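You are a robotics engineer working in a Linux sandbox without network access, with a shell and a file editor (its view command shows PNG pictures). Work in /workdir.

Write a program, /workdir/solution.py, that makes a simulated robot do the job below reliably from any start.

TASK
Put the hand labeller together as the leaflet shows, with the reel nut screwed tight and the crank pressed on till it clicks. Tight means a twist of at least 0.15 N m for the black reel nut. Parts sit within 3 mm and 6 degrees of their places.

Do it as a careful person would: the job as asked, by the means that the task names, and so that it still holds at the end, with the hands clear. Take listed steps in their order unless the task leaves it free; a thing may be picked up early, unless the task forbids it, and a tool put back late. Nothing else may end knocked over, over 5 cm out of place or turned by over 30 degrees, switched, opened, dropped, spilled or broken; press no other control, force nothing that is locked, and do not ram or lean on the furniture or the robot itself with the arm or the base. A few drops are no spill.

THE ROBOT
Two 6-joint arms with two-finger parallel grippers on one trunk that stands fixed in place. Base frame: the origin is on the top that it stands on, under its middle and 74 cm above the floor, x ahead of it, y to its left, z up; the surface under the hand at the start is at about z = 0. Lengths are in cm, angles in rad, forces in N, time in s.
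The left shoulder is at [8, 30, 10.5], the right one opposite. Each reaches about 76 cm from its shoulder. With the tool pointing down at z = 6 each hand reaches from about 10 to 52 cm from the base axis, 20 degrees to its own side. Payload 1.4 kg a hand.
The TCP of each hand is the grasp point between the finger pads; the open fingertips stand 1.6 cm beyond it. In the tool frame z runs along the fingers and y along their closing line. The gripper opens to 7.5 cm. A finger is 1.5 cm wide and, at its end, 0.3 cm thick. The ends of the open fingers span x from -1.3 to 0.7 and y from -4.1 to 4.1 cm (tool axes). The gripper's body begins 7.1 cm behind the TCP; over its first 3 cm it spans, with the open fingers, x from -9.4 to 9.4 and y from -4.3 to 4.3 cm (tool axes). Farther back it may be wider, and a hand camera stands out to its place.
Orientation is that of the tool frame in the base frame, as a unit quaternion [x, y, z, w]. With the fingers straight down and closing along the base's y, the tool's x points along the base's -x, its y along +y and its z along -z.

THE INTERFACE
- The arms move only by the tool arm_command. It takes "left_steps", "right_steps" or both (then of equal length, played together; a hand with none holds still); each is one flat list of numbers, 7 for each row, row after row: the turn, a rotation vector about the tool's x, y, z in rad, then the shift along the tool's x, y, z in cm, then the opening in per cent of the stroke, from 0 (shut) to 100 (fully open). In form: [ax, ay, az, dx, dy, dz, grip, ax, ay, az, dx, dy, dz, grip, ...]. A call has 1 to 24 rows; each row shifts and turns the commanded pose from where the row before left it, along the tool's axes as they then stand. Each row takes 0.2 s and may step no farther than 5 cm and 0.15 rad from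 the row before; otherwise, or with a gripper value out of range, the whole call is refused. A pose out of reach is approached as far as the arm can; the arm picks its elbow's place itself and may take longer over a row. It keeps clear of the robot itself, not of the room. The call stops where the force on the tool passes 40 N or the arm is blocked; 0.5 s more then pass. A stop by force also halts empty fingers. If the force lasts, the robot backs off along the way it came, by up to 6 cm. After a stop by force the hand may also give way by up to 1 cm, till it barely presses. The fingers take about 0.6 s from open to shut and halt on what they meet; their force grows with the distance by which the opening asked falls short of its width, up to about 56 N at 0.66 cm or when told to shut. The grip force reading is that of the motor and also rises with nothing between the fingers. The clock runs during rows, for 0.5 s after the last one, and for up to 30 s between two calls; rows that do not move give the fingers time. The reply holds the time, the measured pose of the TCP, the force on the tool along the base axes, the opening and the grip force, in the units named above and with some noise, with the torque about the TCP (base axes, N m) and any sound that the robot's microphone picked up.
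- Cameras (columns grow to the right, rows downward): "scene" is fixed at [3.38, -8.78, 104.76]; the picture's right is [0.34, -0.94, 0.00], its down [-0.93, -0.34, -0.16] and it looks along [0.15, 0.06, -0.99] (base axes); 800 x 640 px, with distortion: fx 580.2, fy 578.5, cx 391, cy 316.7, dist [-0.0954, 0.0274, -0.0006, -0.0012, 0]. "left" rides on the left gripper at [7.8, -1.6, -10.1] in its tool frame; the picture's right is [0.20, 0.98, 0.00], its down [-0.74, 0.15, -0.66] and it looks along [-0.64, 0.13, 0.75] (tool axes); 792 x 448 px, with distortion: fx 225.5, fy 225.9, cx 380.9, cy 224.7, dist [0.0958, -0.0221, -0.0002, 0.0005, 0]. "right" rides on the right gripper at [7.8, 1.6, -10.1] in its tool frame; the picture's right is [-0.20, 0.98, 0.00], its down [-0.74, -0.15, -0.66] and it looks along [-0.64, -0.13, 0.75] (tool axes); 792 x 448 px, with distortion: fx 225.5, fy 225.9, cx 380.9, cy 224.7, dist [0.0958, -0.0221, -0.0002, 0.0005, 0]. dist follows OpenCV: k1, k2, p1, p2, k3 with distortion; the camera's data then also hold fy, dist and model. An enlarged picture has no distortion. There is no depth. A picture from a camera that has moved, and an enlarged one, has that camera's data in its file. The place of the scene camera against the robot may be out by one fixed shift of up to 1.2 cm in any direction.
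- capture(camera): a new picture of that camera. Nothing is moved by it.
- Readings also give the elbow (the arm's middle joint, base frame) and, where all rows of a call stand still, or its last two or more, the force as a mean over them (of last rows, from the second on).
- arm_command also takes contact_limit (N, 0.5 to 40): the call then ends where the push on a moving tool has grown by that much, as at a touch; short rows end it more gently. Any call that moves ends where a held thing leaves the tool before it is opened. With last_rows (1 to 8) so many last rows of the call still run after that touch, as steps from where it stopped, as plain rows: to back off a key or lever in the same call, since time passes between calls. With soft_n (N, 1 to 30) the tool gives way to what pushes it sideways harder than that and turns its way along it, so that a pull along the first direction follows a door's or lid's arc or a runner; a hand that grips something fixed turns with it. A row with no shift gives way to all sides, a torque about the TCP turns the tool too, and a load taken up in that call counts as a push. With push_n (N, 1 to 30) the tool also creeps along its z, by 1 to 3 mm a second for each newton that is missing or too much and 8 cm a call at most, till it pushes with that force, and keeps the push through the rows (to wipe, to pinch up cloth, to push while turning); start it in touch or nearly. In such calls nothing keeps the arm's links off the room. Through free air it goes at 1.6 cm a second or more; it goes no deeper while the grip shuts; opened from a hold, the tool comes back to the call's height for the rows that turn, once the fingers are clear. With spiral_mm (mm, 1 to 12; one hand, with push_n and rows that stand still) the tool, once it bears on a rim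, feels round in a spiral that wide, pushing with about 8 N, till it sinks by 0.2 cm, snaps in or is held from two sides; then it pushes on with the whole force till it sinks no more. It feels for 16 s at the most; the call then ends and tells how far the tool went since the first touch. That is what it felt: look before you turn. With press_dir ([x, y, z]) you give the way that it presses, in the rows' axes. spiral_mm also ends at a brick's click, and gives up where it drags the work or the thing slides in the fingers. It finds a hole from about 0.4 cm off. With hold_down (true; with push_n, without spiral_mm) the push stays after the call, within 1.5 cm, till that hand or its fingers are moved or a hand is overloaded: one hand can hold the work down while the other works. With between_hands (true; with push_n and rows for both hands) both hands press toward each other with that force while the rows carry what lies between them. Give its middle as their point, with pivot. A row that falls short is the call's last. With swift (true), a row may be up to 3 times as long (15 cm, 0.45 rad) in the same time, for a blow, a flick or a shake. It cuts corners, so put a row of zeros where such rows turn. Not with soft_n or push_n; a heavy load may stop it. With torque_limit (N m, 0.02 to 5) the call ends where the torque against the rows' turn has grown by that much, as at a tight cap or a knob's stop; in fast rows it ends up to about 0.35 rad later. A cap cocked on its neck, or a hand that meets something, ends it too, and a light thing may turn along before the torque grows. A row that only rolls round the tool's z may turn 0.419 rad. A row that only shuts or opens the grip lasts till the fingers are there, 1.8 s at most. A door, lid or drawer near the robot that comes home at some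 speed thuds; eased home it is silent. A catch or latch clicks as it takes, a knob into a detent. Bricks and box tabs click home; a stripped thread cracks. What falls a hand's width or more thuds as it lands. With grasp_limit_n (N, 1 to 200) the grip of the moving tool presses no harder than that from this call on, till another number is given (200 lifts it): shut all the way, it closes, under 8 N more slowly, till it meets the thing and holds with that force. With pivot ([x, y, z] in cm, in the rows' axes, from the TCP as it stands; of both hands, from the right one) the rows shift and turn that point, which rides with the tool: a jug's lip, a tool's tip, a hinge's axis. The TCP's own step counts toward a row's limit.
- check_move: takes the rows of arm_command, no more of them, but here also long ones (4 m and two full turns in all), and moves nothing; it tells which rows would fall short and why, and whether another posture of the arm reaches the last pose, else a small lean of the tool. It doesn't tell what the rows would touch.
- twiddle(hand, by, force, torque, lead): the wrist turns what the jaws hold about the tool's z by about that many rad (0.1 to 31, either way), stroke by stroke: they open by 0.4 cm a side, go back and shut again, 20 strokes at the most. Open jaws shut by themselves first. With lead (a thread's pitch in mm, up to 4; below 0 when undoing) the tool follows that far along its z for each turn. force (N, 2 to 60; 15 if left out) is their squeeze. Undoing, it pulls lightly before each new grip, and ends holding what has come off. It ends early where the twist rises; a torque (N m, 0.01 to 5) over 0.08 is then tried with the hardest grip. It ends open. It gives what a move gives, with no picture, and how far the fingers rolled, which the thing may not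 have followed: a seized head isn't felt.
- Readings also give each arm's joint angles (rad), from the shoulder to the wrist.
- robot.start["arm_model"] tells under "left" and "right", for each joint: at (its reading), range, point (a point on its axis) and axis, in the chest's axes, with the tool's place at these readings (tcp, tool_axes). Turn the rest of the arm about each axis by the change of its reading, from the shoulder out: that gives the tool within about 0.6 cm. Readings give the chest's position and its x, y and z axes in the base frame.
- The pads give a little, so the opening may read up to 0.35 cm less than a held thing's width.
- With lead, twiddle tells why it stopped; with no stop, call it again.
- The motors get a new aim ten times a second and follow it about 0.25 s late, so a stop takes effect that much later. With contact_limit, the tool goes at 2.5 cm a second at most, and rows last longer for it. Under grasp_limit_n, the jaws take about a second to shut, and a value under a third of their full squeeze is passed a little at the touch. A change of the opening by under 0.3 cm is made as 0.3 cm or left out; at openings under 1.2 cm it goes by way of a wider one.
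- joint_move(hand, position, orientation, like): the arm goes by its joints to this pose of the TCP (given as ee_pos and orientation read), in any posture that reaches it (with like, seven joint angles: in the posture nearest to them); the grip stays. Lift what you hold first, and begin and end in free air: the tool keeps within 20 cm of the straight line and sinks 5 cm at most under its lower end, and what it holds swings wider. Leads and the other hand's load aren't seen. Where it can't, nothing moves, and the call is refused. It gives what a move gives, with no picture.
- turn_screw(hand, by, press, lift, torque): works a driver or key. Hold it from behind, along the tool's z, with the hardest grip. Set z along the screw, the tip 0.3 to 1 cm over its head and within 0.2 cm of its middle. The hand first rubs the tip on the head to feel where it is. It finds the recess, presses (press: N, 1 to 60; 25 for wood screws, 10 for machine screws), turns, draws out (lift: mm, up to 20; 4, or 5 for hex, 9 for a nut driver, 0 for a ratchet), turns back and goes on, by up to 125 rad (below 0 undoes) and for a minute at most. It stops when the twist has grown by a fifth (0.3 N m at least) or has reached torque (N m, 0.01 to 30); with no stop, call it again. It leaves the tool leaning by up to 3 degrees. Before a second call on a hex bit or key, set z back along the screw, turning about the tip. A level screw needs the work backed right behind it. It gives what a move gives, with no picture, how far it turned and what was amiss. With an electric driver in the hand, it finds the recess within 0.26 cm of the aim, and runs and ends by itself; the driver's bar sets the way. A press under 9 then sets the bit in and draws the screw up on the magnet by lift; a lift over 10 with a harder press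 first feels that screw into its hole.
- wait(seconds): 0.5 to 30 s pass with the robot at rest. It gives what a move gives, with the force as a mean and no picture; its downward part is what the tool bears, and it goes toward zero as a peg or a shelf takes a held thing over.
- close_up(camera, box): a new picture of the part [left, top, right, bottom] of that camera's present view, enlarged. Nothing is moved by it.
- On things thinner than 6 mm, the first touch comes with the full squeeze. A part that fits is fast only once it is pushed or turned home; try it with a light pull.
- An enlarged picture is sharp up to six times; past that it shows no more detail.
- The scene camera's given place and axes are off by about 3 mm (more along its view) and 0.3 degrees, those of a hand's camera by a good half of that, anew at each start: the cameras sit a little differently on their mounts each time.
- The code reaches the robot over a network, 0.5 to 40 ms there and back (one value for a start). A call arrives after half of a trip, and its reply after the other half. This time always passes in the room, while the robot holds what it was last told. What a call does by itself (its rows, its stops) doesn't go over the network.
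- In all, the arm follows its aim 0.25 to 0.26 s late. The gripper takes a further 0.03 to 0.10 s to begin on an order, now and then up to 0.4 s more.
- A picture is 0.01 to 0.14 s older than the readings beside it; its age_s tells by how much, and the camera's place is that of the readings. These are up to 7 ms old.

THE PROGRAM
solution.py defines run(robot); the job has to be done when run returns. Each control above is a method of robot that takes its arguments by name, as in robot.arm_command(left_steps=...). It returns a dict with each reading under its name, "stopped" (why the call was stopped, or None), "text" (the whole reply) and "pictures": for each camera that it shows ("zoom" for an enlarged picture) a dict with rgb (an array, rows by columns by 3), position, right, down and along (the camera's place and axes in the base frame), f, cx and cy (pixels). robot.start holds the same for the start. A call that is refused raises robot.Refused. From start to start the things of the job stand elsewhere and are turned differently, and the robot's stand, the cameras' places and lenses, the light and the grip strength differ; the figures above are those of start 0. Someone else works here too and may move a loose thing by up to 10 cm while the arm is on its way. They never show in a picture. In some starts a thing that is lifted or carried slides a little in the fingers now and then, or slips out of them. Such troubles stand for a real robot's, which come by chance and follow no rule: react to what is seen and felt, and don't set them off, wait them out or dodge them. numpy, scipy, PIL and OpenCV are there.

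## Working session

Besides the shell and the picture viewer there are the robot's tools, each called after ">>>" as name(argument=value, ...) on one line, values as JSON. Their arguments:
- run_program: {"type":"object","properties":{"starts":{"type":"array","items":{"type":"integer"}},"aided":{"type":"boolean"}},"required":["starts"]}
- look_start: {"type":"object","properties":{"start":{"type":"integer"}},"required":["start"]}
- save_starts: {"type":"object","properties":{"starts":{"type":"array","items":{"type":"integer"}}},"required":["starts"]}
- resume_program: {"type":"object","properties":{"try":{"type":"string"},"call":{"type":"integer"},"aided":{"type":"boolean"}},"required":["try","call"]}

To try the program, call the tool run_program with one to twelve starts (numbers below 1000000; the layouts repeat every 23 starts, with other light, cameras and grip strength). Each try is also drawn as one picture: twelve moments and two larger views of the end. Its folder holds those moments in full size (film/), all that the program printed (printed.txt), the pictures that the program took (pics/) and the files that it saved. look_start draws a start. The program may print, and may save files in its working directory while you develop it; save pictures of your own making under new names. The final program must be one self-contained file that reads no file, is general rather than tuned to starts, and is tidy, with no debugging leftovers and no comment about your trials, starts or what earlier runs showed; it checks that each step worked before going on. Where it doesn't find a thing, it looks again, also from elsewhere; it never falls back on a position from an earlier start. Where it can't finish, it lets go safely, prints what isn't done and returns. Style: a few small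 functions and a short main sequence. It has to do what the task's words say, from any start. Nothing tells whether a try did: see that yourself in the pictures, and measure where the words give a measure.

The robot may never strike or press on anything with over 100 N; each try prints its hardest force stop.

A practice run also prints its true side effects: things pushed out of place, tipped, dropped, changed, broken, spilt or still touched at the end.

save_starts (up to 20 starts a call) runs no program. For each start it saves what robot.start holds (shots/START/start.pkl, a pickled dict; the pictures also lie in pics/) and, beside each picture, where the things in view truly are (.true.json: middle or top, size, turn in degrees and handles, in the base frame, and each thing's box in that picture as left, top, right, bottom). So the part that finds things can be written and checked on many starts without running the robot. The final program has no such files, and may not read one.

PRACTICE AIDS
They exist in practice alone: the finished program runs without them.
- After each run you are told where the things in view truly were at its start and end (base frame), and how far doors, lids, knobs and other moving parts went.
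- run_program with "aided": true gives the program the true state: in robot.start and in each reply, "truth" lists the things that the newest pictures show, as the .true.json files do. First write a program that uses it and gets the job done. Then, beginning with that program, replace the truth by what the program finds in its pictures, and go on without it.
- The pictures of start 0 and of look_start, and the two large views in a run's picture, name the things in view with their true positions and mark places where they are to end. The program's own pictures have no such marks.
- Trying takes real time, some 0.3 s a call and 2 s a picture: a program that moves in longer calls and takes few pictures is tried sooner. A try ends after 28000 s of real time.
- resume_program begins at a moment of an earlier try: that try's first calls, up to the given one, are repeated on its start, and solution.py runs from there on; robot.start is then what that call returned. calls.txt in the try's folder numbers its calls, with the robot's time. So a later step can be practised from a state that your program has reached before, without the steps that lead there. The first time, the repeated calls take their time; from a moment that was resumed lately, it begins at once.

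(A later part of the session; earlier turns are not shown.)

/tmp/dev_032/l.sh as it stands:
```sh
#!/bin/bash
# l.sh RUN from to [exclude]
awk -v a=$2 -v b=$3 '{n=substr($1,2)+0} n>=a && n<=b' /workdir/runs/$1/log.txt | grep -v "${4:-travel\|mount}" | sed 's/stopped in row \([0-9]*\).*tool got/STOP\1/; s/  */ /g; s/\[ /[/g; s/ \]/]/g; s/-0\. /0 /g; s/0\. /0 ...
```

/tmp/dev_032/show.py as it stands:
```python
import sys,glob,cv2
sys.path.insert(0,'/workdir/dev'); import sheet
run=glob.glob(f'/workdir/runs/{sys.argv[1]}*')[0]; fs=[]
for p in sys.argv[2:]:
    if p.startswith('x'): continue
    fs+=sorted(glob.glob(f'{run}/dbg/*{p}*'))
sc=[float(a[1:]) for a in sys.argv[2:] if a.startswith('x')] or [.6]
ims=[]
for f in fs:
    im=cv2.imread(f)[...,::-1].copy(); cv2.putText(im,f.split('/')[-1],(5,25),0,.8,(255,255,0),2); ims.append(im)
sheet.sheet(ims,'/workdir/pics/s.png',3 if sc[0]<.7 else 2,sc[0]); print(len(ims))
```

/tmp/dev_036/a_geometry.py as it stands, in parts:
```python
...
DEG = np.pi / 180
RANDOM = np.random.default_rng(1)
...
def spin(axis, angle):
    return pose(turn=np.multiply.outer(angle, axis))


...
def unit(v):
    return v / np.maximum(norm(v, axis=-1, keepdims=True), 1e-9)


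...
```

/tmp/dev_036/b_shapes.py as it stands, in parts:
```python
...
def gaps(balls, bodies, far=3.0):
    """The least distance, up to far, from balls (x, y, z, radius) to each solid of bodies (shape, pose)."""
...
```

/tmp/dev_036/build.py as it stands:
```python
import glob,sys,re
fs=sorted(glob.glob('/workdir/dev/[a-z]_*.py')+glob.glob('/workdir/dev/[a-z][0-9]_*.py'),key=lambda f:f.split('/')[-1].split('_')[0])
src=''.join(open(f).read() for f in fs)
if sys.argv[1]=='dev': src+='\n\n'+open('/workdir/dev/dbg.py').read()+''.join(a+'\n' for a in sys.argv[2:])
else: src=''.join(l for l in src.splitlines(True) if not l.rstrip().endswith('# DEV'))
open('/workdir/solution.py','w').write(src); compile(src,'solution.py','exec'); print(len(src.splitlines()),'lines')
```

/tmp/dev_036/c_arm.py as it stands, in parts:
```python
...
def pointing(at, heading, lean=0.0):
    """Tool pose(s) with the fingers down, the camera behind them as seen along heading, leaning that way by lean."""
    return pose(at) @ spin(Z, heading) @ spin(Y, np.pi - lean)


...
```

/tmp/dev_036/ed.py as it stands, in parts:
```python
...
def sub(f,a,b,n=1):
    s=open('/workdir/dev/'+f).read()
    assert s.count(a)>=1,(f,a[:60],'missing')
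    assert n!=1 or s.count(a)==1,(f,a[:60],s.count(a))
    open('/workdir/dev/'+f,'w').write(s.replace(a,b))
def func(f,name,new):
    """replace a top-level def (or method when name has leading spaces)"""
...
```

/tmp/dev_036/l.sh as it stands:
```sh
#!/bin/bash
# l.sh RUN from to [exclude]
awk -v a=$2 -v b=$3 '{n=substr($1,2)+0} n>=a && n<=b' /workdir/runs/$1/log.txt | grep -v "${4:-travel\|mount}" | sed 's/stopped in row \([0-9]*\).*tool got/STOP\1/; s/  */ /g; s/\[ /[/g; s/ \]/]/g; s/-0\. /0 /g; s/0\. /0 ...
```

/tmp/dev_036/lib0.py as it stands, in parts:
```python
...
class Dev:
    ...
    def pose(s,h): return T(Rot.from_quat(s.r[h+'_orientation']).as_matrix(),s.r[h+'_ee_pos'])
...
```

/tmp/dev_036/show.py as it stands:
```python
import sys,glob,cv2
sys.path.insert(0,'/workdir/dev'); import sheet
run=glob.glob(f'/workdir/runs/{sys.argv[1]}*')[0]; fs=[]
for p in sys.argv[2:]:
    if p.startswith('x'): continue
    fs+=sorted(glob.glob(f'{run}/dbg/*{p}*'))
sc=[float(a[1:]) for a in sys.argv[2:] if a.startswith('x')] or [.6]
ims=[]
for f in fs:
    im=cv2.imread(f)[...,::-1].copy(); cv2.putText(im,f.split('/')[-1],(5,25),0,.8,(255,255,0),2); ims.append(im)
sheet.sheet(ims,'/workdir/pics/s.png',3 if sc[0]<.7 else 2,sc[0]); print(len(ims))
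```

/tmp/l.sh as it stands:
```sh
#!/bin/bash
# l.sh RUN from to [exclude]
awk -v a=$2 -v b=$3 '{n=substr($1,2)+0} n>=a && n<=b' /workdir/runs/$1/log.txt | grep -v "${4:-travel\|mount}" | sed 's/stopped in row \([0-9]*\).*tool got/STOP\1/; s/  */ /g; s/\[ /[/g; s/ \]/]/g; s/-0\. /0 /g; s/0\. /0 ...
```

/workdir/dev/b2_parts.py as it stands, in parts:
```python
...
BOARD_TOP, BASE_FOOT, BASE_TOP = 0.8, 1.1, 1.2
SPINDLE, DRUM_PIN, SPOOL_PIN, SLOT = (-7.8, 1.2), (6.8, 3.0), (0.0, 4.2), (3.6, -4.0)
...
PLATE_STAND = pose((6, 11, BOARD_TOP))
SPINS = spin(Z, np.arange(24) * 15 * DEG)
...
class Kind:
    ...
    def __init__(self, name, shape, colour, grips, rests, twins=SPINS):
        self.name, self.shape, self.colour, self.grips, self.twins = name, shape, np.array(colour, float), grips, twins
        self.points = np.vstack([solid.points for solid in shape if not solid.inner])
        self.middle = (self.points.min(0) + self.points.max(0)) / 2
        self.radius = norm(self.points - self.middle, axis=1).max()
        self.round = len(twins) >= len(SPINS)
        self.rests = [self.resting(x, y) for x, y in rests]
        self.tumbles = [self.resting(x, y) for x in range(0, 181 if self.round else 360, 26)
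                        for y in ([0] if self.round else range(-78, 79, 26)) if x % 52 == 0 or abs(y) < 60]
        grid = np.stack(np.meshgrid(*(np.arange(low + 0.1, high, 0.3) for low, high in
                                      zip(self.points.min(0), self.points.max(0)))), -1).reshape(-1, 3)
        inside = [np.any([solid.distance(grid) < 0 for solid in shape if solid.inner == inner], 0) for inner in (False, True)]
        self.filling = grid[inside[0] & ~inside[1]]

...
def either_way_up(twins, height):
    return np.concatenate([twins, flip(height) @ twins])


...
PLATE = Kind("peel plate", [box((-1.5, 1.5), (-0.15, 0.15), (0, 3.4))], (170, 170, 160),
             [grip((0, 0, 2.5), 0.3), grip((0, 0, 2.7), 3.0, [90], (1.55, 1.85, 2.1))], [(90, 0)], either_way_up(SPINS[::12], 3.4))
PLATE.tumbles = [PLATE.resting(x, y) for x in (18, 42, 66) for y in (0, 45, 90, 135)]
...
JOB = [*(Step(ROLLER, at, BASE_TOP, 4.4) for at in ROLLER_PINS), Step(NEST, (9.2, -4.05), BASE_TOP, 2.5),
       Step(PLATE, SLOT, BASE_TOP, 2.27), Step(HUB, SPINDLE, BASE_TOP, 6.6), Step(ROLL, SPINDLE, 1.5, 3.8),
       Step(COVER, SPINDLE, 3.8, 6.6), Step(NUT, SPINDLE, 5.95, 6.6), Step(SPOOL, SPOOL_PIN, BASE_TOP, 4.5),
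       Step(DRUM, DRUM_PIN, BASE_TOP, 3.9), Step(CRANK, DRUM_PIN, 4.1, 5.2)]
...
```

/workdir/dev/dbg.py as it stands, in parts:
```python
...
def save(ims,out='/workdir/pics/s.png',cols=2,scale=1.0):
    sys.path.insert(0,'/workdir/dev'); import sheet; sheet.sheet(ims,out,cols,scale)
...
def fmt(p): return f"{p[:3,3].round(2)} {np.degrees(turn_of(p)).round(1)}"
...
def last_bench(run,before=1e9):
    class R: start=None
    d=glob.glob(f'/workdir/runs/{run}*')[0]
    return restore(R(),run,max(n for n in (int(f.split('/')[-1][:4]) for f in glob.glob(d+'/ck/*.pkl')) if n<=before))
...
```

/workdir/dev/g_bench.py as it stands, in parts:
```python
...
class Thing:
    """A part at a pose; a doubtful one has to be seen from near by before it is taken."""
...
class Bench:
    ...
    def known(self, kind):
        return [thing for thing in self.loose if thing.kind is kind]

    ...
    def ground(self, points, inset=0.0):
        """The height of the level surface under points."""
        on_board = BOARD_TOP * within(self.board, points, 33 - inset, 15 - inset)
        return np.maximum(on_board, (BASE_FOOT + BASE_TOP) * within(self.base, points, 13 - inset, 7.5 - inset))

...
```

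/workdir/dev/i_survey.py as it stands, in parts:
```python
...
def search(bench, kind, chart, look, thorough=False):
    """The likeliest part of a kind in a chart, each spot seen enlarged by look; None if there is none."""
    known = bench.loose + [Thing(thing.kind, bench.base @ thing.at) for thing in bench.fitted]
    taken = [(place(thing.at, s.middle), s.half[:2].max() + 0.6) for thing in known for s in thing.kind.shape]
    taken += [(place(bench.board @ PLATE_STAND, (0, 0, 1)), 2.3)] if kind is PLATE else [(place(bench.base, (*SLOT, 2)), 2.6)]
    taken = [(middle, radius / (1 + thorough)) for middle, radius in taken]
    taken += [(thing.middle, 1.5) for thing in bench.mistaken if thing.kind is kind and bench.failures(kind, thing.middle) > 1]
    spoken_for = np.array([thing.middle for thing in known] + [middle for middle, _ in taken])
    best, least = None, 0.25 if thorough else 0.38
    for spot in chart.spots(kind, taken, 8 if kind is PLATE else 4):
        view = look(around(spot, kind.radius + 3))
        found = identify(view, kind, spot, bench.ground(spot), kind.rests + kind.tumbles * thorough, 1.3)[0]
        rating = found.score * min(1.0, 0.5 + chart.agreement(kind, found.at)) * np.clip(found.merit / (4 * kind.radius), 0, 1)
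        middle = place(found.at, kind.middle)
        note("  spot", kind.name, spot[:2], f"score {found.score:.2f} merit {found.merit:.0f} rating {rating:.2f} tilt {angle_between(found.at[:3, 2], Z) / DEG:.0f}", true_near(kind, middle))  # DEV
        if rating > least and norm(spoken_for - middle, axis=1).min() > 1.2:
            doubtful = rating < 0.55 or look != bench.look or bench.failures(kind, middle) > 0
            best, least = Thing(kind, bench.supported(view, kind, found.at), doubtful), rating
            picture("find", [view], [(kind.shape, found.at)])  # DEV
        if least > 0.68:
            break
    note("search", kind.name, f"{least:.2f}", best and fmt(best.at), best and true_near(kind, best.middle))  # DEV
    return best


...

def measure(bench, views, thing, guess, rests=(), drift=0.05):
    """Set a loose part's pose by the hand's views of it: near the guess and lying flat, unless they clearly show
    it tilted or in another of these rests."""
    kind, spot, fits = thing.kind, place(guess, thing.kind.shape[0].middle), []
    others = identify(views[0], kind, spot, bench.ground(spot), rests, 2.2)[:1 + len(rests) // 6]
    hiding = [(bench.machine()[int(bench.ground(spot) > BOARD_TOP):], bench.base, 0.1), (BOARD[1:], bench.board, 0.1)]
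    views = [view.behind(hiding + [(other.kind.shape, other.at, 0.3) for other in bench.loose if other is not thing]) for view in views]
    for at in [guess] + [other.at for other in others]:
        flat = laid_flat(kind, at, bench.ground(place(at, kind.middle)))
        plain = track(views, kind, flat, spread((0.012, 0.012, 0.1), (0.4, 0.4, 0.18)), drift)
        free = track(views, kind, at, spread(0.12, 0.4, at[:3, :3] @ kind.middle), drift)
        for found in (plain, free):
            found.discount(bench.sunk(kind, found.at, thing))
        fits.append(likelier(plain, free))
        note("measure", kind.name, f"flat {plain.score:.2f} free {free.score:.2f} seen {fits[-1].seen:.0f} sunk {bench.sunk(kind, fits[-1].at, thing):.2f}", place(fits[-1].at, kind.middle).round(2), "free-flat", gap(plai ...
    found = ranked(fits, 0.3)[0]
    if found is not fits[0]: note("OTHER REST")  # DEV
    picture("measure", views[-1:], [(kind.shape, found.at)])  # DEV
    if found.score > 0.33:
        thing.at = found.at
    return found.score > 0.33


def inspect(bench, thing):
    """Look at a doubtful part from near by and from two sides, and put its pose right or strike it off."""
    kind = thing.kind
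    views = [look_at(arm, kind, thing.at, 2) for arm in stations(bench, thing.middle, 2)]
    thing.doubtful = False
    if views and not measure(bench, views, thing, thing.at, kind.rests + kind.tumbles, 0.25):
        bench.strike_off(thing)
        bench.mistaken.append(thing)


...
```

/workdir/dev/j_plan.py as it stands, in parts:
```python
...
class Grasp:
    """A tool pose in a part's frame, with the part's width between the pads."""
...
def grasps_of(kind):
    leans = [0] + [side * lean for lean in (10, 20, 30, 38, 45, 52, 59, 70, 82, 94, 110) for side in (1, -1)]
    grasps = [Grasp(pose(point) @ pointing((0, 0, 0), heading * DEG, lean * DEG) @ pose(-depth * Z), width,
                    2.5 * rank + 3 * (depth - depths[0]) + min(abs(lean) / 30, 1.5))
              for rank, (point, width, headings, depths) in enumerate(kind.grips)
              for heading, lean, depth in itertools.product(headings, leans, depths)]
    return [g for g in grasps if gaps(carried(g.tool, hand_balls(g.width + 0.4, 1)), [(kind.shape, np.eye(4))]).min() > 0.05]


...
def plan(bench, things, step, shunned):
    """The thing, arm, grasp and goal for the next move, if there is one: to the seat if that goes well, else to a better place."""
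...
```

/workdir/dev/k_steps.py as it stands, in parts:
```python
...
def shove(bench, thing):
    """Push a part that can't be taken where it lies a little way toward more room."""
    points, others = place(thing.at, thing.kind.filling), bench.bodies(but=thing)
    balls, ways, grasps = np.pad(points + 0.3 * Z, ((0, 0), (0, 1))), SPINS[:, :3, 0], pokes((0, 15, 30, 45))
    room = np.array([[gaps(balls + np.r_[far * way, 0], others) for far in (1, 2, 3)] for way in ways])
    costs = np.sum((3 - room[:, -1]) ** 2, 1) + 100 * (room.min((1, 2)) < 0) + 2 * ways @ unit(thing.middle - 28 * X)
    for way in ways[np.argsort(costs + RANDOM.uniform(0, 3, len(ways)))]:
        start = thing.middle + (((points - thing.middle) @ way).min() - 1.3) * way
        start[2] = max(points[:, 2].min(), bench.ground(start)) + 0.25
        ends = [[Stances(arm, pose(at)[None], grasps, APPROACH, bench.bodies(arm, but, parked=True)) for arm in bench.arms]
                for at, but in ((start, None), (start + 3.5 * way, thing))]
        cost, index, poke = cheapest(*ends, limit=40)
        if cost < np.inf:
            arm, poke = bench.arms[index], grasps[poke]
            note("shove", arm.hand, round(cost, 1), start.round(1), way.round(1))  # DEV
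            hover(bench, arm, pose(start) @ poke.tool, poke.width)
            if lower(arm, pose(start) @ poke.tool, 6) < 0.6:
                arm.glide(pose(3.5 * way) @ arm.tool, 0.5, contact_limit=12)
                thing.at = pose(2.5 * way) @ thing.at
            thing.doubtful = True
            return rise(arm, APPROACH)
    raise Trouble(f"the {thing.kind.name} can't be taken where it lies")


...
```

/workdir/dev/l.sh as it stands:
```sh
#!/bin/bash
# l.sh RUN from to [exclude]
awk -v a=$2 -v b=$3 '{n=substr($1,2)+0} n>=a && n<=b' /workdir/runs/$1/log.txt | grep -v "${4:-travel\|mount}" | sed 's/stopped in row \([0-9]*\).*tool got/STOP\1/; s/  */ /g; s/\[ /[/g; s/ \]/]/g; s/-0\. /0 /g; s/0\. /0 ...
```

View /workdir/pics/s.png

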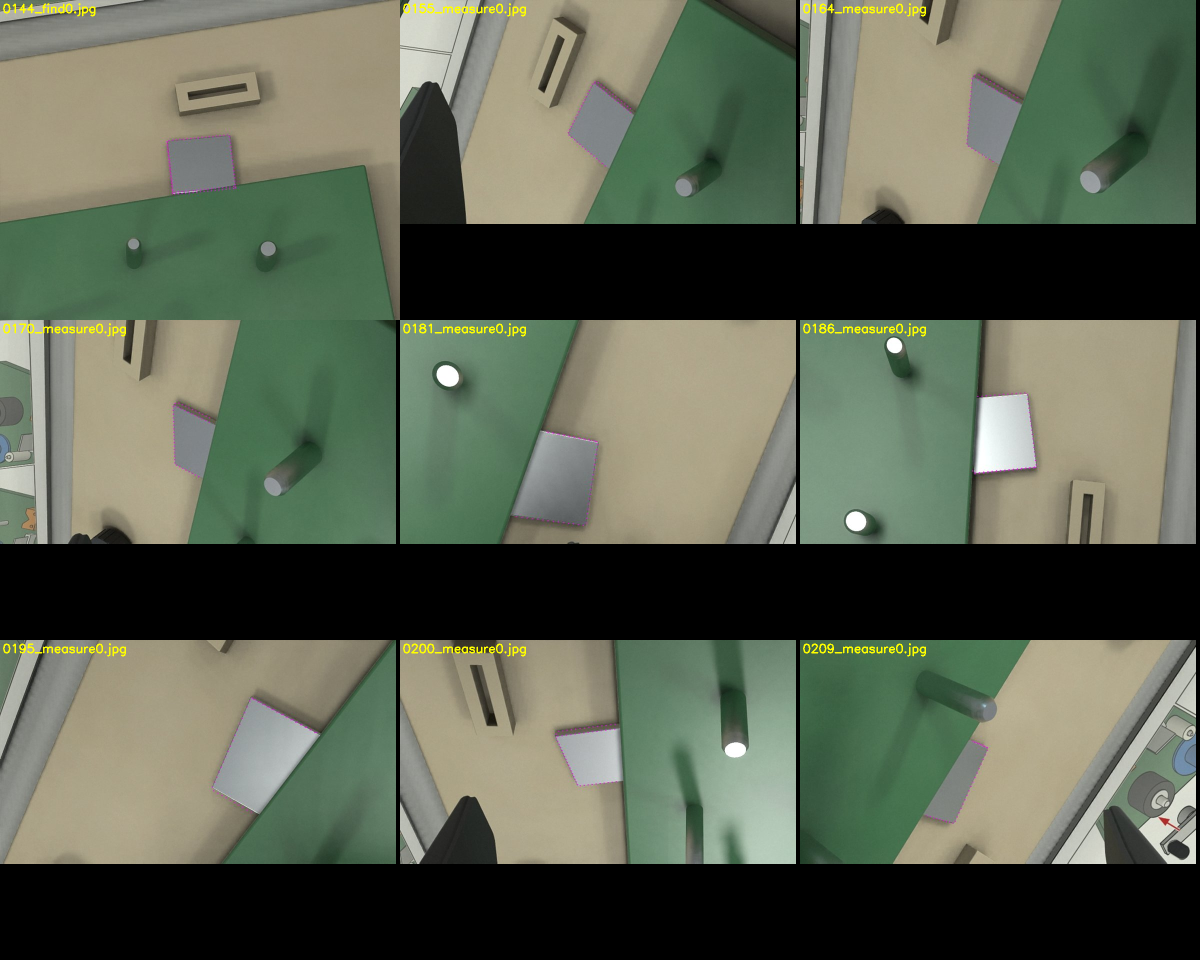

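```bash
cd /workdir; bash /tmp/l.sh 039_start18 151 176 "travel\|mount\|settle\|eased\|sight\|park\|changed\|spot" 160 | head -20;  bash /tmp/l.sh 039_start18 176 1700 "travel\|mount\|settle\|eased\|sight\|park\|changed\|spot\|None\| base \| plate 0" 110 | awk '/search/{print} /measure/{if ($7>0.33||$9>0.33) print} /plan|TROUBLE/{print}' | head -60
```

```text
[151 t182] search peel plate 0.67 [36.64 3.49 2.43] [22.7 115.4 113.2] 
[151 t182] plan peel plate cost 8.6 left lean 59 grip 3.0 seat tilt 32
[154 t192] measure peel plate flat 0.86 free 0.75 seen 63 sunk 0.00 [37.3 5.04 1.99] free-flat [0.01 0 0 0 0 -0.04] 
[154 t192] measure peel plate flat 0.00 free 0.00 seen 64 sunk 1.00 [37.3 5.04 1.99] free-flat [0.01 0.01 0 0 0 -0.02] 
[157 t195] measure peel plate flat 0.86 free 0.86 seen 81 sunk 0.00 [37.23 5. 2.] free-flat [0.01 0.01 0 0 0 -0.03] 
[160 t198] measure peel plate flat 0.86 free 0.87 seen 64 sunk 0.00 [37.25 4.98 2.01] free-flat [0.01 0.01 0 0 0 -0.02] 
[161 t200] down 6 True [0 0 0 0.01 -0.07 0.91] [-3.3, -0.1, -0.5]
[163 t203] gripped 2.87 31.4 [0 0 0 -0.18 0.05 0.12]
[165 t205] load plain 0.86 free 0.87 seen 52 w 2.87 plain [-0.01 0.01 0.01 0.12 0.07 0.02] free [-0.02 -0.02 0 0.1 0.07 0.04] 
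[168 t210] load plain 0.56 free 0.75 seen 41 w 2.87 plain [0 0.01 0 0.07 0.01 0.09] free [0 0.09 0 0.25 0.01 -0.2] 
[171 t213] load plain 0.73 free 0.79 seen 46 w 2.87 plain [0 0 0 0 0.01 -0.02] free [-0.01 -0.08 0 -0.05 0.01 0.08] 
[173 t217] down 6 False [0.01 -0.01 0 0.08 -0.02 0.06] [0.3, 0.2, 0.4]
[174 t219] TROUBLE the peel plate slipped out of the fingers
[218 t250] measure peel plate flat 0.46 free 0.46 seen 42 sunk 0.00 [21.95 -33.36 0.89] free-flat [0.01 0 0 0 
[218 t250] measure peel plate flat 0.23 free 0.42 seen 40 sunk 0.00 [20.27 -30.65 2.46] free-flat [-0.07 0.15 
[218 t250] measure peel plate flat 0.46 free 0.46 seen 42 sunk 0.00 [21.95 -33.36 0.9] free-flat [0.01 0 0 0 0
[260 t250] plan peel plate cost 18.3 right lean 59 grip 3.0 seat tilt 31
[262 t268] measure peel plate flat 0.33 free 0.36 seen 63 sunk 0.00 [22.05 -33.21 1.01] free-flat [0 -0.02 0 0
[262 t268] measure peel plate flat 0.33 free 0.36 seen 63 sunk 0.00 [22.04 -33.18 0.95] free-flat [-0.06 0.07 
[262 t268] TROUBLE the peel plate isn't where it was
[432 t458] measure peel plate flat 0.52 free 0.28 seen 67 sunk 0.00 [32.22 -35.05 1.77] free-flat [0.26 0.05 -
[432 t458] measure peel plate flat 0.39 free 0.18 seen 46 sunk 0.00 [31.99 -35.03 2.6] free-flat [-0.32 -0.07 
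[432 t458] plan peel plate cost 1.0 right lean 0 grip 0.3 seat tilt 1
[434 t467] measure peel plate flat 0.29 free 0.49 seen 65 sunk 0.00 [32.25 -34.83 1.77] free-flat [-0.08 0 0 -
[436 t470] TROUBLE the peel plate isn't where it was
[620 t670] measure peel plate flat 0.04 free 0.35 seen 75 sunk 0.00 [33.34 -15.08 2.29] free-flat [-1.29 0.01 
[755 t806] measure peel plate flat 0.35 free 0.18 seen 32 sunk 0.00 [20.11 -13.52 1.82] free-flat [0.8 -0.1 -0
[755 t806] plan peel plate cost 1.0 right lean 0 grip 0.3 seat tilt 0
[757 t813] measure peel plate flat 0.31 free 0.46 seen 63 sunk 0.00 [20 -13.47 1.79] free-flat [0.01 -0.07 0 0
[757 t813] measure peel plate flat 0.34 free 0.07 seen 93 sunk 0.00 [21.71 -11.76 0.95] free-flat [-0.05 -0.06
[760 t816] TROUBLE the peel plate isn't where it was
[851 t900] measure peel plate flat 0.73 free 0.00 seen 1 sunk 0.00 [29.13 34.15 0.15] free-flat [-0.06 -0.02 -
[883 t900] plan peel plate cost 46.5 left lean 70 grip 3.0 HALT [25.8 40.2 0.15] [84.9 35.2 35.2] tilt 20
[885 t921] TROUBLE the peel plate isn't where it was
[1057 t1115] measure peel plate flat 0.39 free 0.09 seen 21 sunk 0.00 [33.6 4.12 3.94] free-flat [-0.75 0.3 0.
[1057 t1115] plan peel plate cost 2.4 left lean 10 grip 0.3 seat tilt 10
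[1059 t1122] TROUBLE the peel plate isn't where it was
[1278 t1388] measure peel plate flat 0.43 free 0.14 seen 66 sunk 0.00 [48.23 29.71 0.98] free-flat [-0.14 -0.3
[1278 t1388] measure peel plate flat 0.47 free 0.50 seen 54 sunk 0.00 [48.45 29.51 0.94] free-flat [-0.02 -0.0
[1278 t1388] measure peel plate flat 0.43 free 0.15 seen 66 sunk 0.00 [48.21 29.71 1.03] free-flat [-0.15 -0.3
[1278 t1388] plan peel plate cost 9.5 left lean 59 grip 3.0 seat tilt 31
[1281 t1402] measure peel plate flat 0.43 free 0.43 seen 54 sunk 0.00 [48.57 29.43 0.95] free-flat [0 -0.01 0 
[1281 t1402] measure peel plate flat 0.44 free 0.38 seen 54 sunk 0.00 [48.46 29.42 0.93] free-flat [-0.08 0.06
[1283 t1404] measure peel plate flat 0.44 free 0.51 seen 54 sunk 0.00 [48.58 29.45 0.94] free-flat [0.01 -0.01
[1286 t1407] measure peel plate flat 0.46 free 0.46 seen 72 sunk 0.00 [48.49 29.43 0.91] free-flat [0.01 0 0 0
[1290 t1415] TROUBLE the peel plate isn't between the fingers as it should be
[1480 t1609] TROUBLE the peel plate isn't to be found
[1635 t1768] measure peel plate flat 0.10 free 0.34 seen 36 sunk 0.00 [21.73 -34.8 1.57] free-flat [1.3 0.01 0
[1635 t1768] measure peel plate flat 0.34 free 0.42 seen 55 sunk 0.00 [21.93 -33.23 0.95] free-flat [-0.13 0.1
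[1635 t1768] measure peel plate flat 0.35 free 0.43 seen 52 sunk 0.00 [21.73 -33.02 0.97] free-flat [-0.13 0.1
[1635 t1768] measure peel plate flat 0.36 free 0.30 seen 55 sunk 0.00 [21.93 -33.23 0.93] free-flat [-0.12 0.1
[1678 t1768] plan peel plate cost 15.0 right lean 59 grip 3.0 seat tilt 31
[1680 t1782] measure peel plate flat 0.25 free 0.34 seen 81 sunk 0.00 [22.04 -33.2 0.98] free-flat [-0.04 0.07
[1680 t1782] TROUBLE the peel plate isn't where it was
```

```bash
cd /workdir; python3 - <<'EOF'
exec(open('/workdir/dev/ed.py').read())
func('b2_parts.py','grip','''
def grip(point, width, headings=(0,), depths=(1.0, 1.3), tilt=0):
    """A point to take between the pads, the width there, and the hand's headings (degrees, about the part's z
    tilted so many degrees about its y) and distances from it."""
    return pose(point, tilt * DEG * Y), width, headings, depths
''')
sub('b2_parts.py','''             [grip((0, 0, 2.5), 0.3), grip((0, 0, 2.7), 3.0, [90], (1.55, 1.85, 2.1))], [(90, 0)], either_way_up(SPINS[::12], 3.4))''',
'''             [grip((0, 0, 2.5), 0.3), grip((0, 0, 2.7), 3.0, [90], (1.55, 1.85, 2.1)),
              grip((0.6, 0, 1.7), 3.4, [90], (1.55, 1.85), 90)], [(90, 0)], either_way_up(SPINS[::12], 3.4))''')
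sub('j_plan.py','Grasp(pose(point) @ pointing(','Grasp(frame @ pointing(')
sub('j_plan.py','for rank, (point, width, headings, depths) in','for rank, (frame, width, headings, depths) in')
sub('k_steps.py','''    room = np.array([[gaps(balls + np.r_[far * way, 0], others) for far in (1, 2, 3)] for way in ways])
    costs = np.sum((3 - room[:, -1]) ** 2, 1) + 100 * (room.min((1, 2)) < 0) + 2 * ways @ unit(thing.middle - 28 * X)
    for way in ways[np.argsort(costs + RANDOM.uniform(0, 3, len(ways)))]:
''','''    room = np.array([[gaps(balls + np.r_[far * way, 0], others) for far in range(4)] for way in ways])
    blocked = (room < np.minimum(room[:, :1], 0) - 0.15).any((1, 2))
    costs = np.sum((3 - room[:, -1]) ** 2, 1) + 100 * blocked + 2 * ways @ unit(thing.middle - 28 * X)
    for way in ways[np.argsort(costs + RANDOM.uniform(0, 6, len(ways)))]:
''')
sub('k_steps.py','start[2] = max(points[:, 2].min(), bench.ground(start)) + 0.25','start[2] = max(points[:, 2].min(), bench.ground(thing.middle)) + 0.15')
sub('i_survey.py','''    known = bench.loose + [Thing(thing.kind, bench.base @ thing.at) for thing in bench.fitted]
''','''    known = bench.loose + [Thing(thing.kind, bench.base @ thing.at) for thing in bench.fitted if not thorough or thing.kind is kind]
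''')
sub('i_survey.py','''def measure(bench, views, thing, guess, rests=(), drift=0.05):''','''def measure(bench, views, thing, guess, rests=(), drift=0.05, least=0.33):''')
sub('i_survey.py','''    if found.score > 0.33:
        thing.at = found.at
    return found.score > 0.33''','''    if found.score > least:
        thing.at = found.at
    return found.score > least''')
sub('i_survey.py','kind.rests + kind.tumbles, 0.25):','kind.rests + kind.tumbles, 0.25, 0.53 if kind is PLATE else 0.35):')
sub('i_survey.py','''            yield
        for x, y in''','''            yield
        if kind is PLATE:  # standing in a slot, it hardly shows from above
            yield from (Thing(kind, at, True) for at in (bench.base @ pose((*SLOT, BASE_TOP)), bench.board @ PLATE_STAND))
        for x, y in''')
EOF
cat > /tmp/t1.py <<'EOF'
exec(open('/workdir/dev/core.py').read())
import time
gs=grasps_of(PLATE); print(len(gs),[sum(g.width==w for g in gs) for w in (.3,3.0,3.4)])
b=last_bench('039_start19',125)
t=b.known(PLATE)[0]; t.at=pose((41.8,-4.1,0.8))@spin(Z,.17)@PLATE.rests[0]
t0=time.time(); m=plan(b,[t],JOB[3],[]); print(m and (m[1].hand,m[2].width,fmt(m[2].tool),m[3].step),time.time()-t0)
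EOF
python3 /tmp/t1.py;python3 dev/build.py dev "DO=['drops']" "ROUNDS=4"
```

```text
161 [46, 69, 46]
[119 t0 r23] plan peel plate cost 22.7 right lean 90 grip 3.4 HALT [13.7  12.    0.15] [ 69.3 -69.3 -69.3] tilt 20
('right', 3.4, '[-0.03 -1.74  1.7 ] [ 20.5 116.4 116.4]', None) 23.387086153030396
2047 lines
```

>>> run_program(starts=[18,19,10])

```text
start 18: the program ran to its end; ended at 1910 s after 1712 calls; force stops 0; side effects: none; picture: runs/040_start18/film.png
truly, at the start (base frame, cm): labeller base middle [33.2, -1.8, 4.3], turned -90.0 degrees; grey reel hub middle [46.8, 23.3, 2.1], turned -87.0 degrees; ampoule label roll middle [37.0, 15.9, 1.9], turned 101.0 degrees; red reel cover middle [28.5, 31.6, 1.4], turned -176.0 degrees; white guide roller middle [29.6, 24.3, 2.2], turned 60.0 degrees; white guide roller middle [21.1, -11.0, 2.2], turned 131.0 degrees; steel peel plate middle [46.2, -7.8, 2.5], turned -90.0 degrees; blue take-up spool middle [49.2, -28.4, 2.3], turned -96.0 degrees; black drive drum middle [47.9, -16.2, 2.8], turned 106.0 degrees; orange ampoule nest middle [21.6, -34.2, 1.6], turned -125.0 degrees; black reel nut middle [46.0, 1.8, 1.5], turned 30.0 degrees; crank middle [32.2, -21.8, 1.8], turned -116.0 degrees; labeller work board middle [35.2, -1.8, 1.0], turned -90.0 degrees; labeller leaflet middle [62.5, -2.0, 13.3], turned -90.0 degrees
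truly, at the end (base frame, cm): labeller base middle [33.2, -1.8, 4.3], turned -90.0 degrees; grey reel hub middle [46.8, 23.3, 2.1], turned -87.0 degrees; ampoule label roll middle [37.0, 15.9, 1.9], turned 101.0 degrees; red reel cover middle [28.5, 31.6, 1.4], turned -176.0 degrees; white guide roller middle [28.0, 1.8, 3.7], turned 30.0 degrees; white guide roller middle [31.3, -2.2, 3.7], turned 131.0 degrees; steel peel plate middle [29.2, -5.4, 4.0], turned 91.0 degrees; blue take-up spool middle [49.2, -28.4, 2.3], turned -96.0 degrees; black drive drum middle [47.9, -16.2, 2.8], turned 106.0 degrees; orange ampoule nest middle [29.2, -11.0, 3.1], turned -90.0 degrees; black reel nut middle [46.0, 1.8, 1.5], turned 30.0 degrees; crank middle [32.2, -21.8, 1.8], turned -116.0 degrees
Trouble: dropped
Trouble: dropped
Trouble: the peel plate isn't between the fingers as it should be
Trouble: the peel plate isn't where it was
Trouble: the peel plate isn't where it was
Trouble: the peel plate isn't where it was
Trouble: the peel plate isn't where it was
Trouble: the peel plate isn't where it was
Trouble: the peel plate isn't to be found
Trouble: dropped
Trouble: the peel plate isn't between the fingers as it should be
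Trouble: dropped
Trouble: the peel plate isn't where it was

start 19: the program ran to its end; ended at 2034 s after 1834 calls; force stops 0; side effects: none; picture: runs/040_start19/film.png
truly, at the start (base frame, cm): labeller base middle [33.0, -2.0, 4.3], turned -90.0 degrees; grey reel hub middle [49.7, 29.3, 2.1], turned -125.0 degrees; ampoule label roll middle [34.8, 19.4, 1.9], turned 71.0 degrees; red reel cover middle [24.3, 24.7, 1.5], turned 72.0 degrees; white guide roller middle [13.4, 6.0, 1.4], turned 82.0 degrees; white guide roller middle [20.9, -33.8, 2.2], turned -8.0 degrees; steel peel plate middle [46.0, -8.0, 2.5], turned -90.0 degrees; blue take-up spool middle [45.5, -33.1, 2.3], turned -146.0 degrees; black drive drum middle [39.3, -23.9, 2.8], turned -126.0 degrees; orange ampoule nest middle [25.9, -24.5, 1.6], turned -81.0 degrees; black reel nut middle [45.8, 7.4, 1.5], turned 26.0 degrees; crank middle [32.9, -31.5, 1.8], turned 136.0 degrees; labeller work board middle [35.0, -2.0, 1.0], turned -90.0 degrees; labeller leaflet middle [61.8, -4.6, 13.3], turned -90.0 degrees
truly, at the end (base frame, cm): labeller base middle [33.0, -2.0, 4.3], turned -90.0 degrees; grey reel hub middle [49.7, 29.3, 2.1], turned -125.0 degrees; ampoule label roll middle [34.8, 19.4, 1.9], turned 71.0 degrees; red reel cover middle [24.3, 24.7, 1.5], turned 72.0 degrees; white guide roller middle [31.2, -2.4, 3.7], turned 38.0 degrees; white guide roller middle [27.8, 1.6, 3.7], turned 113.0 degrees; steel peel plate middle [41.3, -2.3, 2.5], turned -93.0 degrees; blue take-up spool middle [45.5, -33.1, 2.3], turned -146.0 degrees; black drive drum middle [39.3, -23.9, 2.8], turned -127.0 degrees; orange ampoule nest middle [29.0,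 -11.2, 3.1], turned -90.0 degrees; black reel nut middle [45.8, 7.4, 1.5], turned 26.0 degrees; crank middle [32.9, -31.5, 1.8], turned 136.0 degrees
Trouble: dropped
Trouble: the peel plate isn't where it was
Trouble: the peel plate isn't where it was
Trouble: the peel plate isn't where it was
Trouble: the peel plate isn't where it was
Trouble: the peel plate isn't where it was
Trouble: the peel plate isn't where it was
Trouble: the peel plate isn't between the fingers as it should be
Trouble: the peel plate isn't to be found
Trouble: the peel plate isn't where it was
Not done: refit; drop; refit; drop; refit; drop; refit

start 10: the program ran to its end; ended at 1011 s after 948 calls; force stops 0; side effects: none; picture: runs/040_start10/film.png
truly, at the start (base frame, cm): labeller base middle [33.1, -10.1, 4.3], turned -90.0 degrees; grey reel hub middle [38.9, 21.4, 2.1], turned -27.0 degrees; ampoule label roll middle [39.6, 10.0, 1.9], turned 50.0 degrees; red reel cover middle [23.4, 13.2, 1.5], turned -161.0 degrees; white guide roller middle [21.7, -10.6, 2.2], turned -7.0 degrees; white guide roller middle [12.6, -16.7, 1.4], turned -79.0 degrees; steel peel plate middle [46.1, -16.2, 2.5], turned -90.0 degrees; blue take-up spool middle [38.1, -37.3, 2.3], turned -62.0 degrees; black drive drum middle [44.6, -9.9, 2.8], turned -70.0 degrees; orange ampoule nest middle [30.1, -39.6, 1.6], turned 90.0 degrees; black reel nut middle [43.7, -22.4, 1.5], turned -32.0 degrees; crank middle [41.9, -44.0, 1.5], turned 2.0 degrees; labeller work board middle [35.1, -10.1, 1.0], turned -90.0 degrees; labeller leaflet middle [62.3, -13.3, 13.3], turned -89.0 degrees; red tape gun middle [24.9, 63.5, 2.9], turned 0.0 degrees
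truly, at the end (base frame, cm): labeller base middle [33.1, -10.1, 4.3], turned -90.0 degrees; grey reel hub middle [38.9, 21.4, 2.1], turned -27.0 degrees; ampoule label roll middle [39.6, 10.0, 1.9], turned 50.0 degrees; red reel cover middle [23.4, 13.2, 1.5], turned -161.0 degrees; white guide roller middle [31.3, -10.5, 3.7], turned -23.0 degrees; white guide roller middle [27.9, -6.4, 3.7], turned -55.0 degrees; steel peel plate middle [29.1, -13.7, 4.0], turned -90.0 degrees; blue take-up spool middle [38.0, -37.3, 2.3], turned -62.0 degrees; black drive drum middle [44.6, -10.1, 2.8], turned -72.0 degrees; orange ampoule nest middle [29.0, -19.2, 3.1], turned -89.0 degrees; black reel nut middle [43.7, -22.3, 1.5], turned -32.0 degrees; crank middle [41.9, -44.0, 1.5], turned 2.0 degrees
Trouble: dropped
Trouble: the arm doesn't get there
Trouble: dropped
Trouble: the peel plate isn't where it was
Trouble: the peel plate isn't where it was
Trouble: dropped
Trouble: dropped
```

```bash
cd /workdir; python3 dev/summ.py 040 | sed 's/ | /\n  /g' | cut -c1-260 | grep -v " roller \| nest "
```

```text
040_start10 [948 t1011 r1384 
  199 plate 1.4r l0.<DROP> [213 dropped]<rest><rest>
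  334 plate 9.7r l59 [346 the arm doesn't get there]
  422 plate 19.5r l94 HALTddF.d
  445 plate 8.5l l45dF.FDD.50
  473 plate 1.0r l0.<DROP> [490 dropped]<rest><rest>
  635 plate 1.5r l0 [640 the peel plate isn't where it was]
  652 plate 8.7l l52 [657 the peel plate isn't where it was]<rest>
  674 plate 6.3r l59dd.F.DD.65.62.59
  705 plate 1.0r l0.<DROP> [722 dropped]<rest>
  839 plate 4.8r l20.F.dddddDD.74
  873 plate 1.0r l0F<DROP> [887 dropped]
  906 plate 8.5l l59dd.FFdDeDe.64
040_start18 [1710 t1903 r2787 
  117 plate 2.0r l20F<DROP> [134 dropped]
  152 plate 8.4r l59dFF.DDeD.61.67
  187 plate 1.3r l10F<DROP> [200 dropped]
  293 plate 22.0r l94 HALTddF.dd
  314 plate 8.2r l59d [327 the peel plate isn't between the fingers as it sho]<rest>
  494 plate 4.3r l38 [500 the peel plate isn't where it was]<rest><rest>
  645 plate 39.4r l90 HALT [647 the peel plate isn't where it was]<rest><rest>
  799 plate 3.6r l38 [806 the peel plate isn't where it was]<rest><rest><rest><rest>
  980 plate 6.6r l38 [986 the peel plate isn't where it was]<rest><rest><rest>
  1112 plate 8.0r l59 [1115 the peel plate isn't where it was]<rest><rest><rest><rest> [1356 the peel plate isn't to be found]
  1374 plate 10.4r l59dd...DD.77
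  1407 plate 1.3r l10F<DROP> [1422 dropped]
  1439 plate 6.5l l45
  1444 plate 8.1l l59d [1453 the peel plate isn't between the fingers as it sho]<rest>
  1476 plate 7.5l l59dFF.DeDD.67
  1503 plate 1.3r l10F<DROP> [1520 dropped]<rest>
  1641 plate 5.7r l52 [1643 the peel plate isn't where it was]<rest>
  1666 plate 8.8r l52dd.F.DDe.DD.67.69
040_start19 [1833 t2029 r2841 
  155 plate 2.0r l20.<DROP> [169 dropped]<rest><rest>
  335 plate 6.0r l52 [340 the peel plate isn't where it was]<rest>
  465 plate 8.5r l52<rest>
  468 plate 8.4r l52 [470 the peel plate isn't where it was]<rest><rest><rest>
  618 plate 1.4r l0 [623 the peel plate isn't where it was]<rest><rest>
  744 plate 7.8r l45
  808 plate 22.6r l90 HALT [812 the peel plate isn't where it was]
  867 plate 1.2r l0 [869 the peel plate isn't where it was]<rest><rest>
  1115 plate 49.5r l90 HALT
  1239 plate 22.7l l90 HALT [1246 the peel plate isn't where it was]<rest><rest><rest><rest><rest>
  1443 plate 49.6r l90 HALTD [1455 the peel plate isn't between the fingers as it sho]<rest><rest><rest><rest><rest><rest><rest><rest> [1711 the peel plate isn't to be found]<rest><rest><rest>
  1827 plate 9.0r l52 [1829 the peel plate isn't where it was]
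```

```bash
cd /workdir; python3 dev/show.py 040_start19 $(for n in 335 465 618 744 867 1115 1443 1827; do ls runs/040_start19/dbg | grep measure | awk -v n=$n 'substr($0,1,4)+0<=n{l=$0} END{print l}'; done) x.4; cp pics/s.png pics/s1.png; python3 dev/show.py 040_start18 $(for n in 325 494 645 799 980 1112 1374 1641; do ls runs/040_start18/dbg | grep measure | awk -v n=$n 'substr($0,1,4)+0<=n{l=$0} END{print l}'; done) x.4; python3 -c "
from PIL import Image
a,b=Image.open('/workdir/pics/s1.png'),Image.open('/workdir/pics/s.png'); c=Image.new('RGB',(a.width,a.height+b.height)); c.paste(a); c.paste(b,(0,a.height)); c.save('/workdir/pics/s2.png')"; bash /tmp/l.sh 040_start18 314 327 "travel\|mount\|settle\|eased\|sight\|park\|changed\|spot" 160;  bash /tmp/l.sh 040_start18 1444 1453 "travel\|mount\|settle\|eased\|sight\|park\|changed\|spot" 160
```

```text
8
8
[314 t313] plan peel plate cost 8.2 right lean 59 grip 3.0 seat tilt 31
[317 t324] measure peel plate flat 0.85 free 0.48 seen 92 sunk 0.00 [11.87 -12.12 -0.33] free-flat [0.01 0.01 0 0 0 0.] 
[317 t324] measure peel plate flat 0.00 free 0.00 seen 92 sunk 1.00 [11.87 -12.12 -0.33] free-flat [0.01 0.01 0 0 0 -0.05] 
[319 t326] measure peel plate flat 0.81 free 0.82 seen 75 sunk 0.00 [11.91 -12.07 -0.27] free-flat [0.01 0.01 0 0 0 0.01] 
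[324 t331] measure peel plate flat 0.83 free 0.84 seen 97 sunk 0.00 [11.78 -12.03 -0.31] free-flat [0.01 0 0 0 0 0.01] 
[325 t333] down 6 True [-0.01 0 0 -0.08 -0.06 0.92] [2.9, 0.7, 0.7]
[327 t336] gripped 0.0 32.3 [0.01 0.01 -0.01 -0.06 -0.02 0.31]
[327 t336] TROUBLE the peel plate isn't between the fingers as it should be
[1444 t1586] measure peel plate flat 0.44 free 0.24 seen 68 sunk 0.15 [24.82 8.51 0.99] free-flat [0.18 0.01 0.01 -0.09 0.05 1.42] 
[1444 t1586] plan peel plate cost 8.1 left lean 59 grip 3.0 seat tilt 32
[1446 t1591] measure peel plate flat 0.53 free 0.45 seen 70 sunk 0.11 [24.66 8.36 0.98] free-flat [-0.03 0.08 -0.1 0.14 -0.18 -0.06] 
[1446 t1591] measure peel plate flat 0.56 free 0.43 seen 70 sunk 0.08 [24.65 8.36 1.02] free-flat [-0.06 -0.03 -0.1 0.01 0.12 0.03] 
[1448 t1594] measure peel plate flat 0.40 free 0.44 seen 53 sunk 0.11 [24.64 8.4 0.99] free-flat [0.02 -0.06 0 0.04 0.03 0.24] 
[1450 t1596] measure peel plate flat 0.38 free 0.38 seen 53 sunk 0.13 [24.72 8.47 1.06] free-flat [0 -0.08 0 -0.03 -0.02 0.16] 
[1451 t1598] down 6 True [0.01 -0.01 0 0.07 0.05 0.91] [-1.1, 2.6, 0.1]
[1453 t1602] gripped 0.1 0.1 [0 -0.01 0 0.03 -0.06 -0.02]
[1453 t1602] TROUBLE the peel plate isn't between the fingers as it should be
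```

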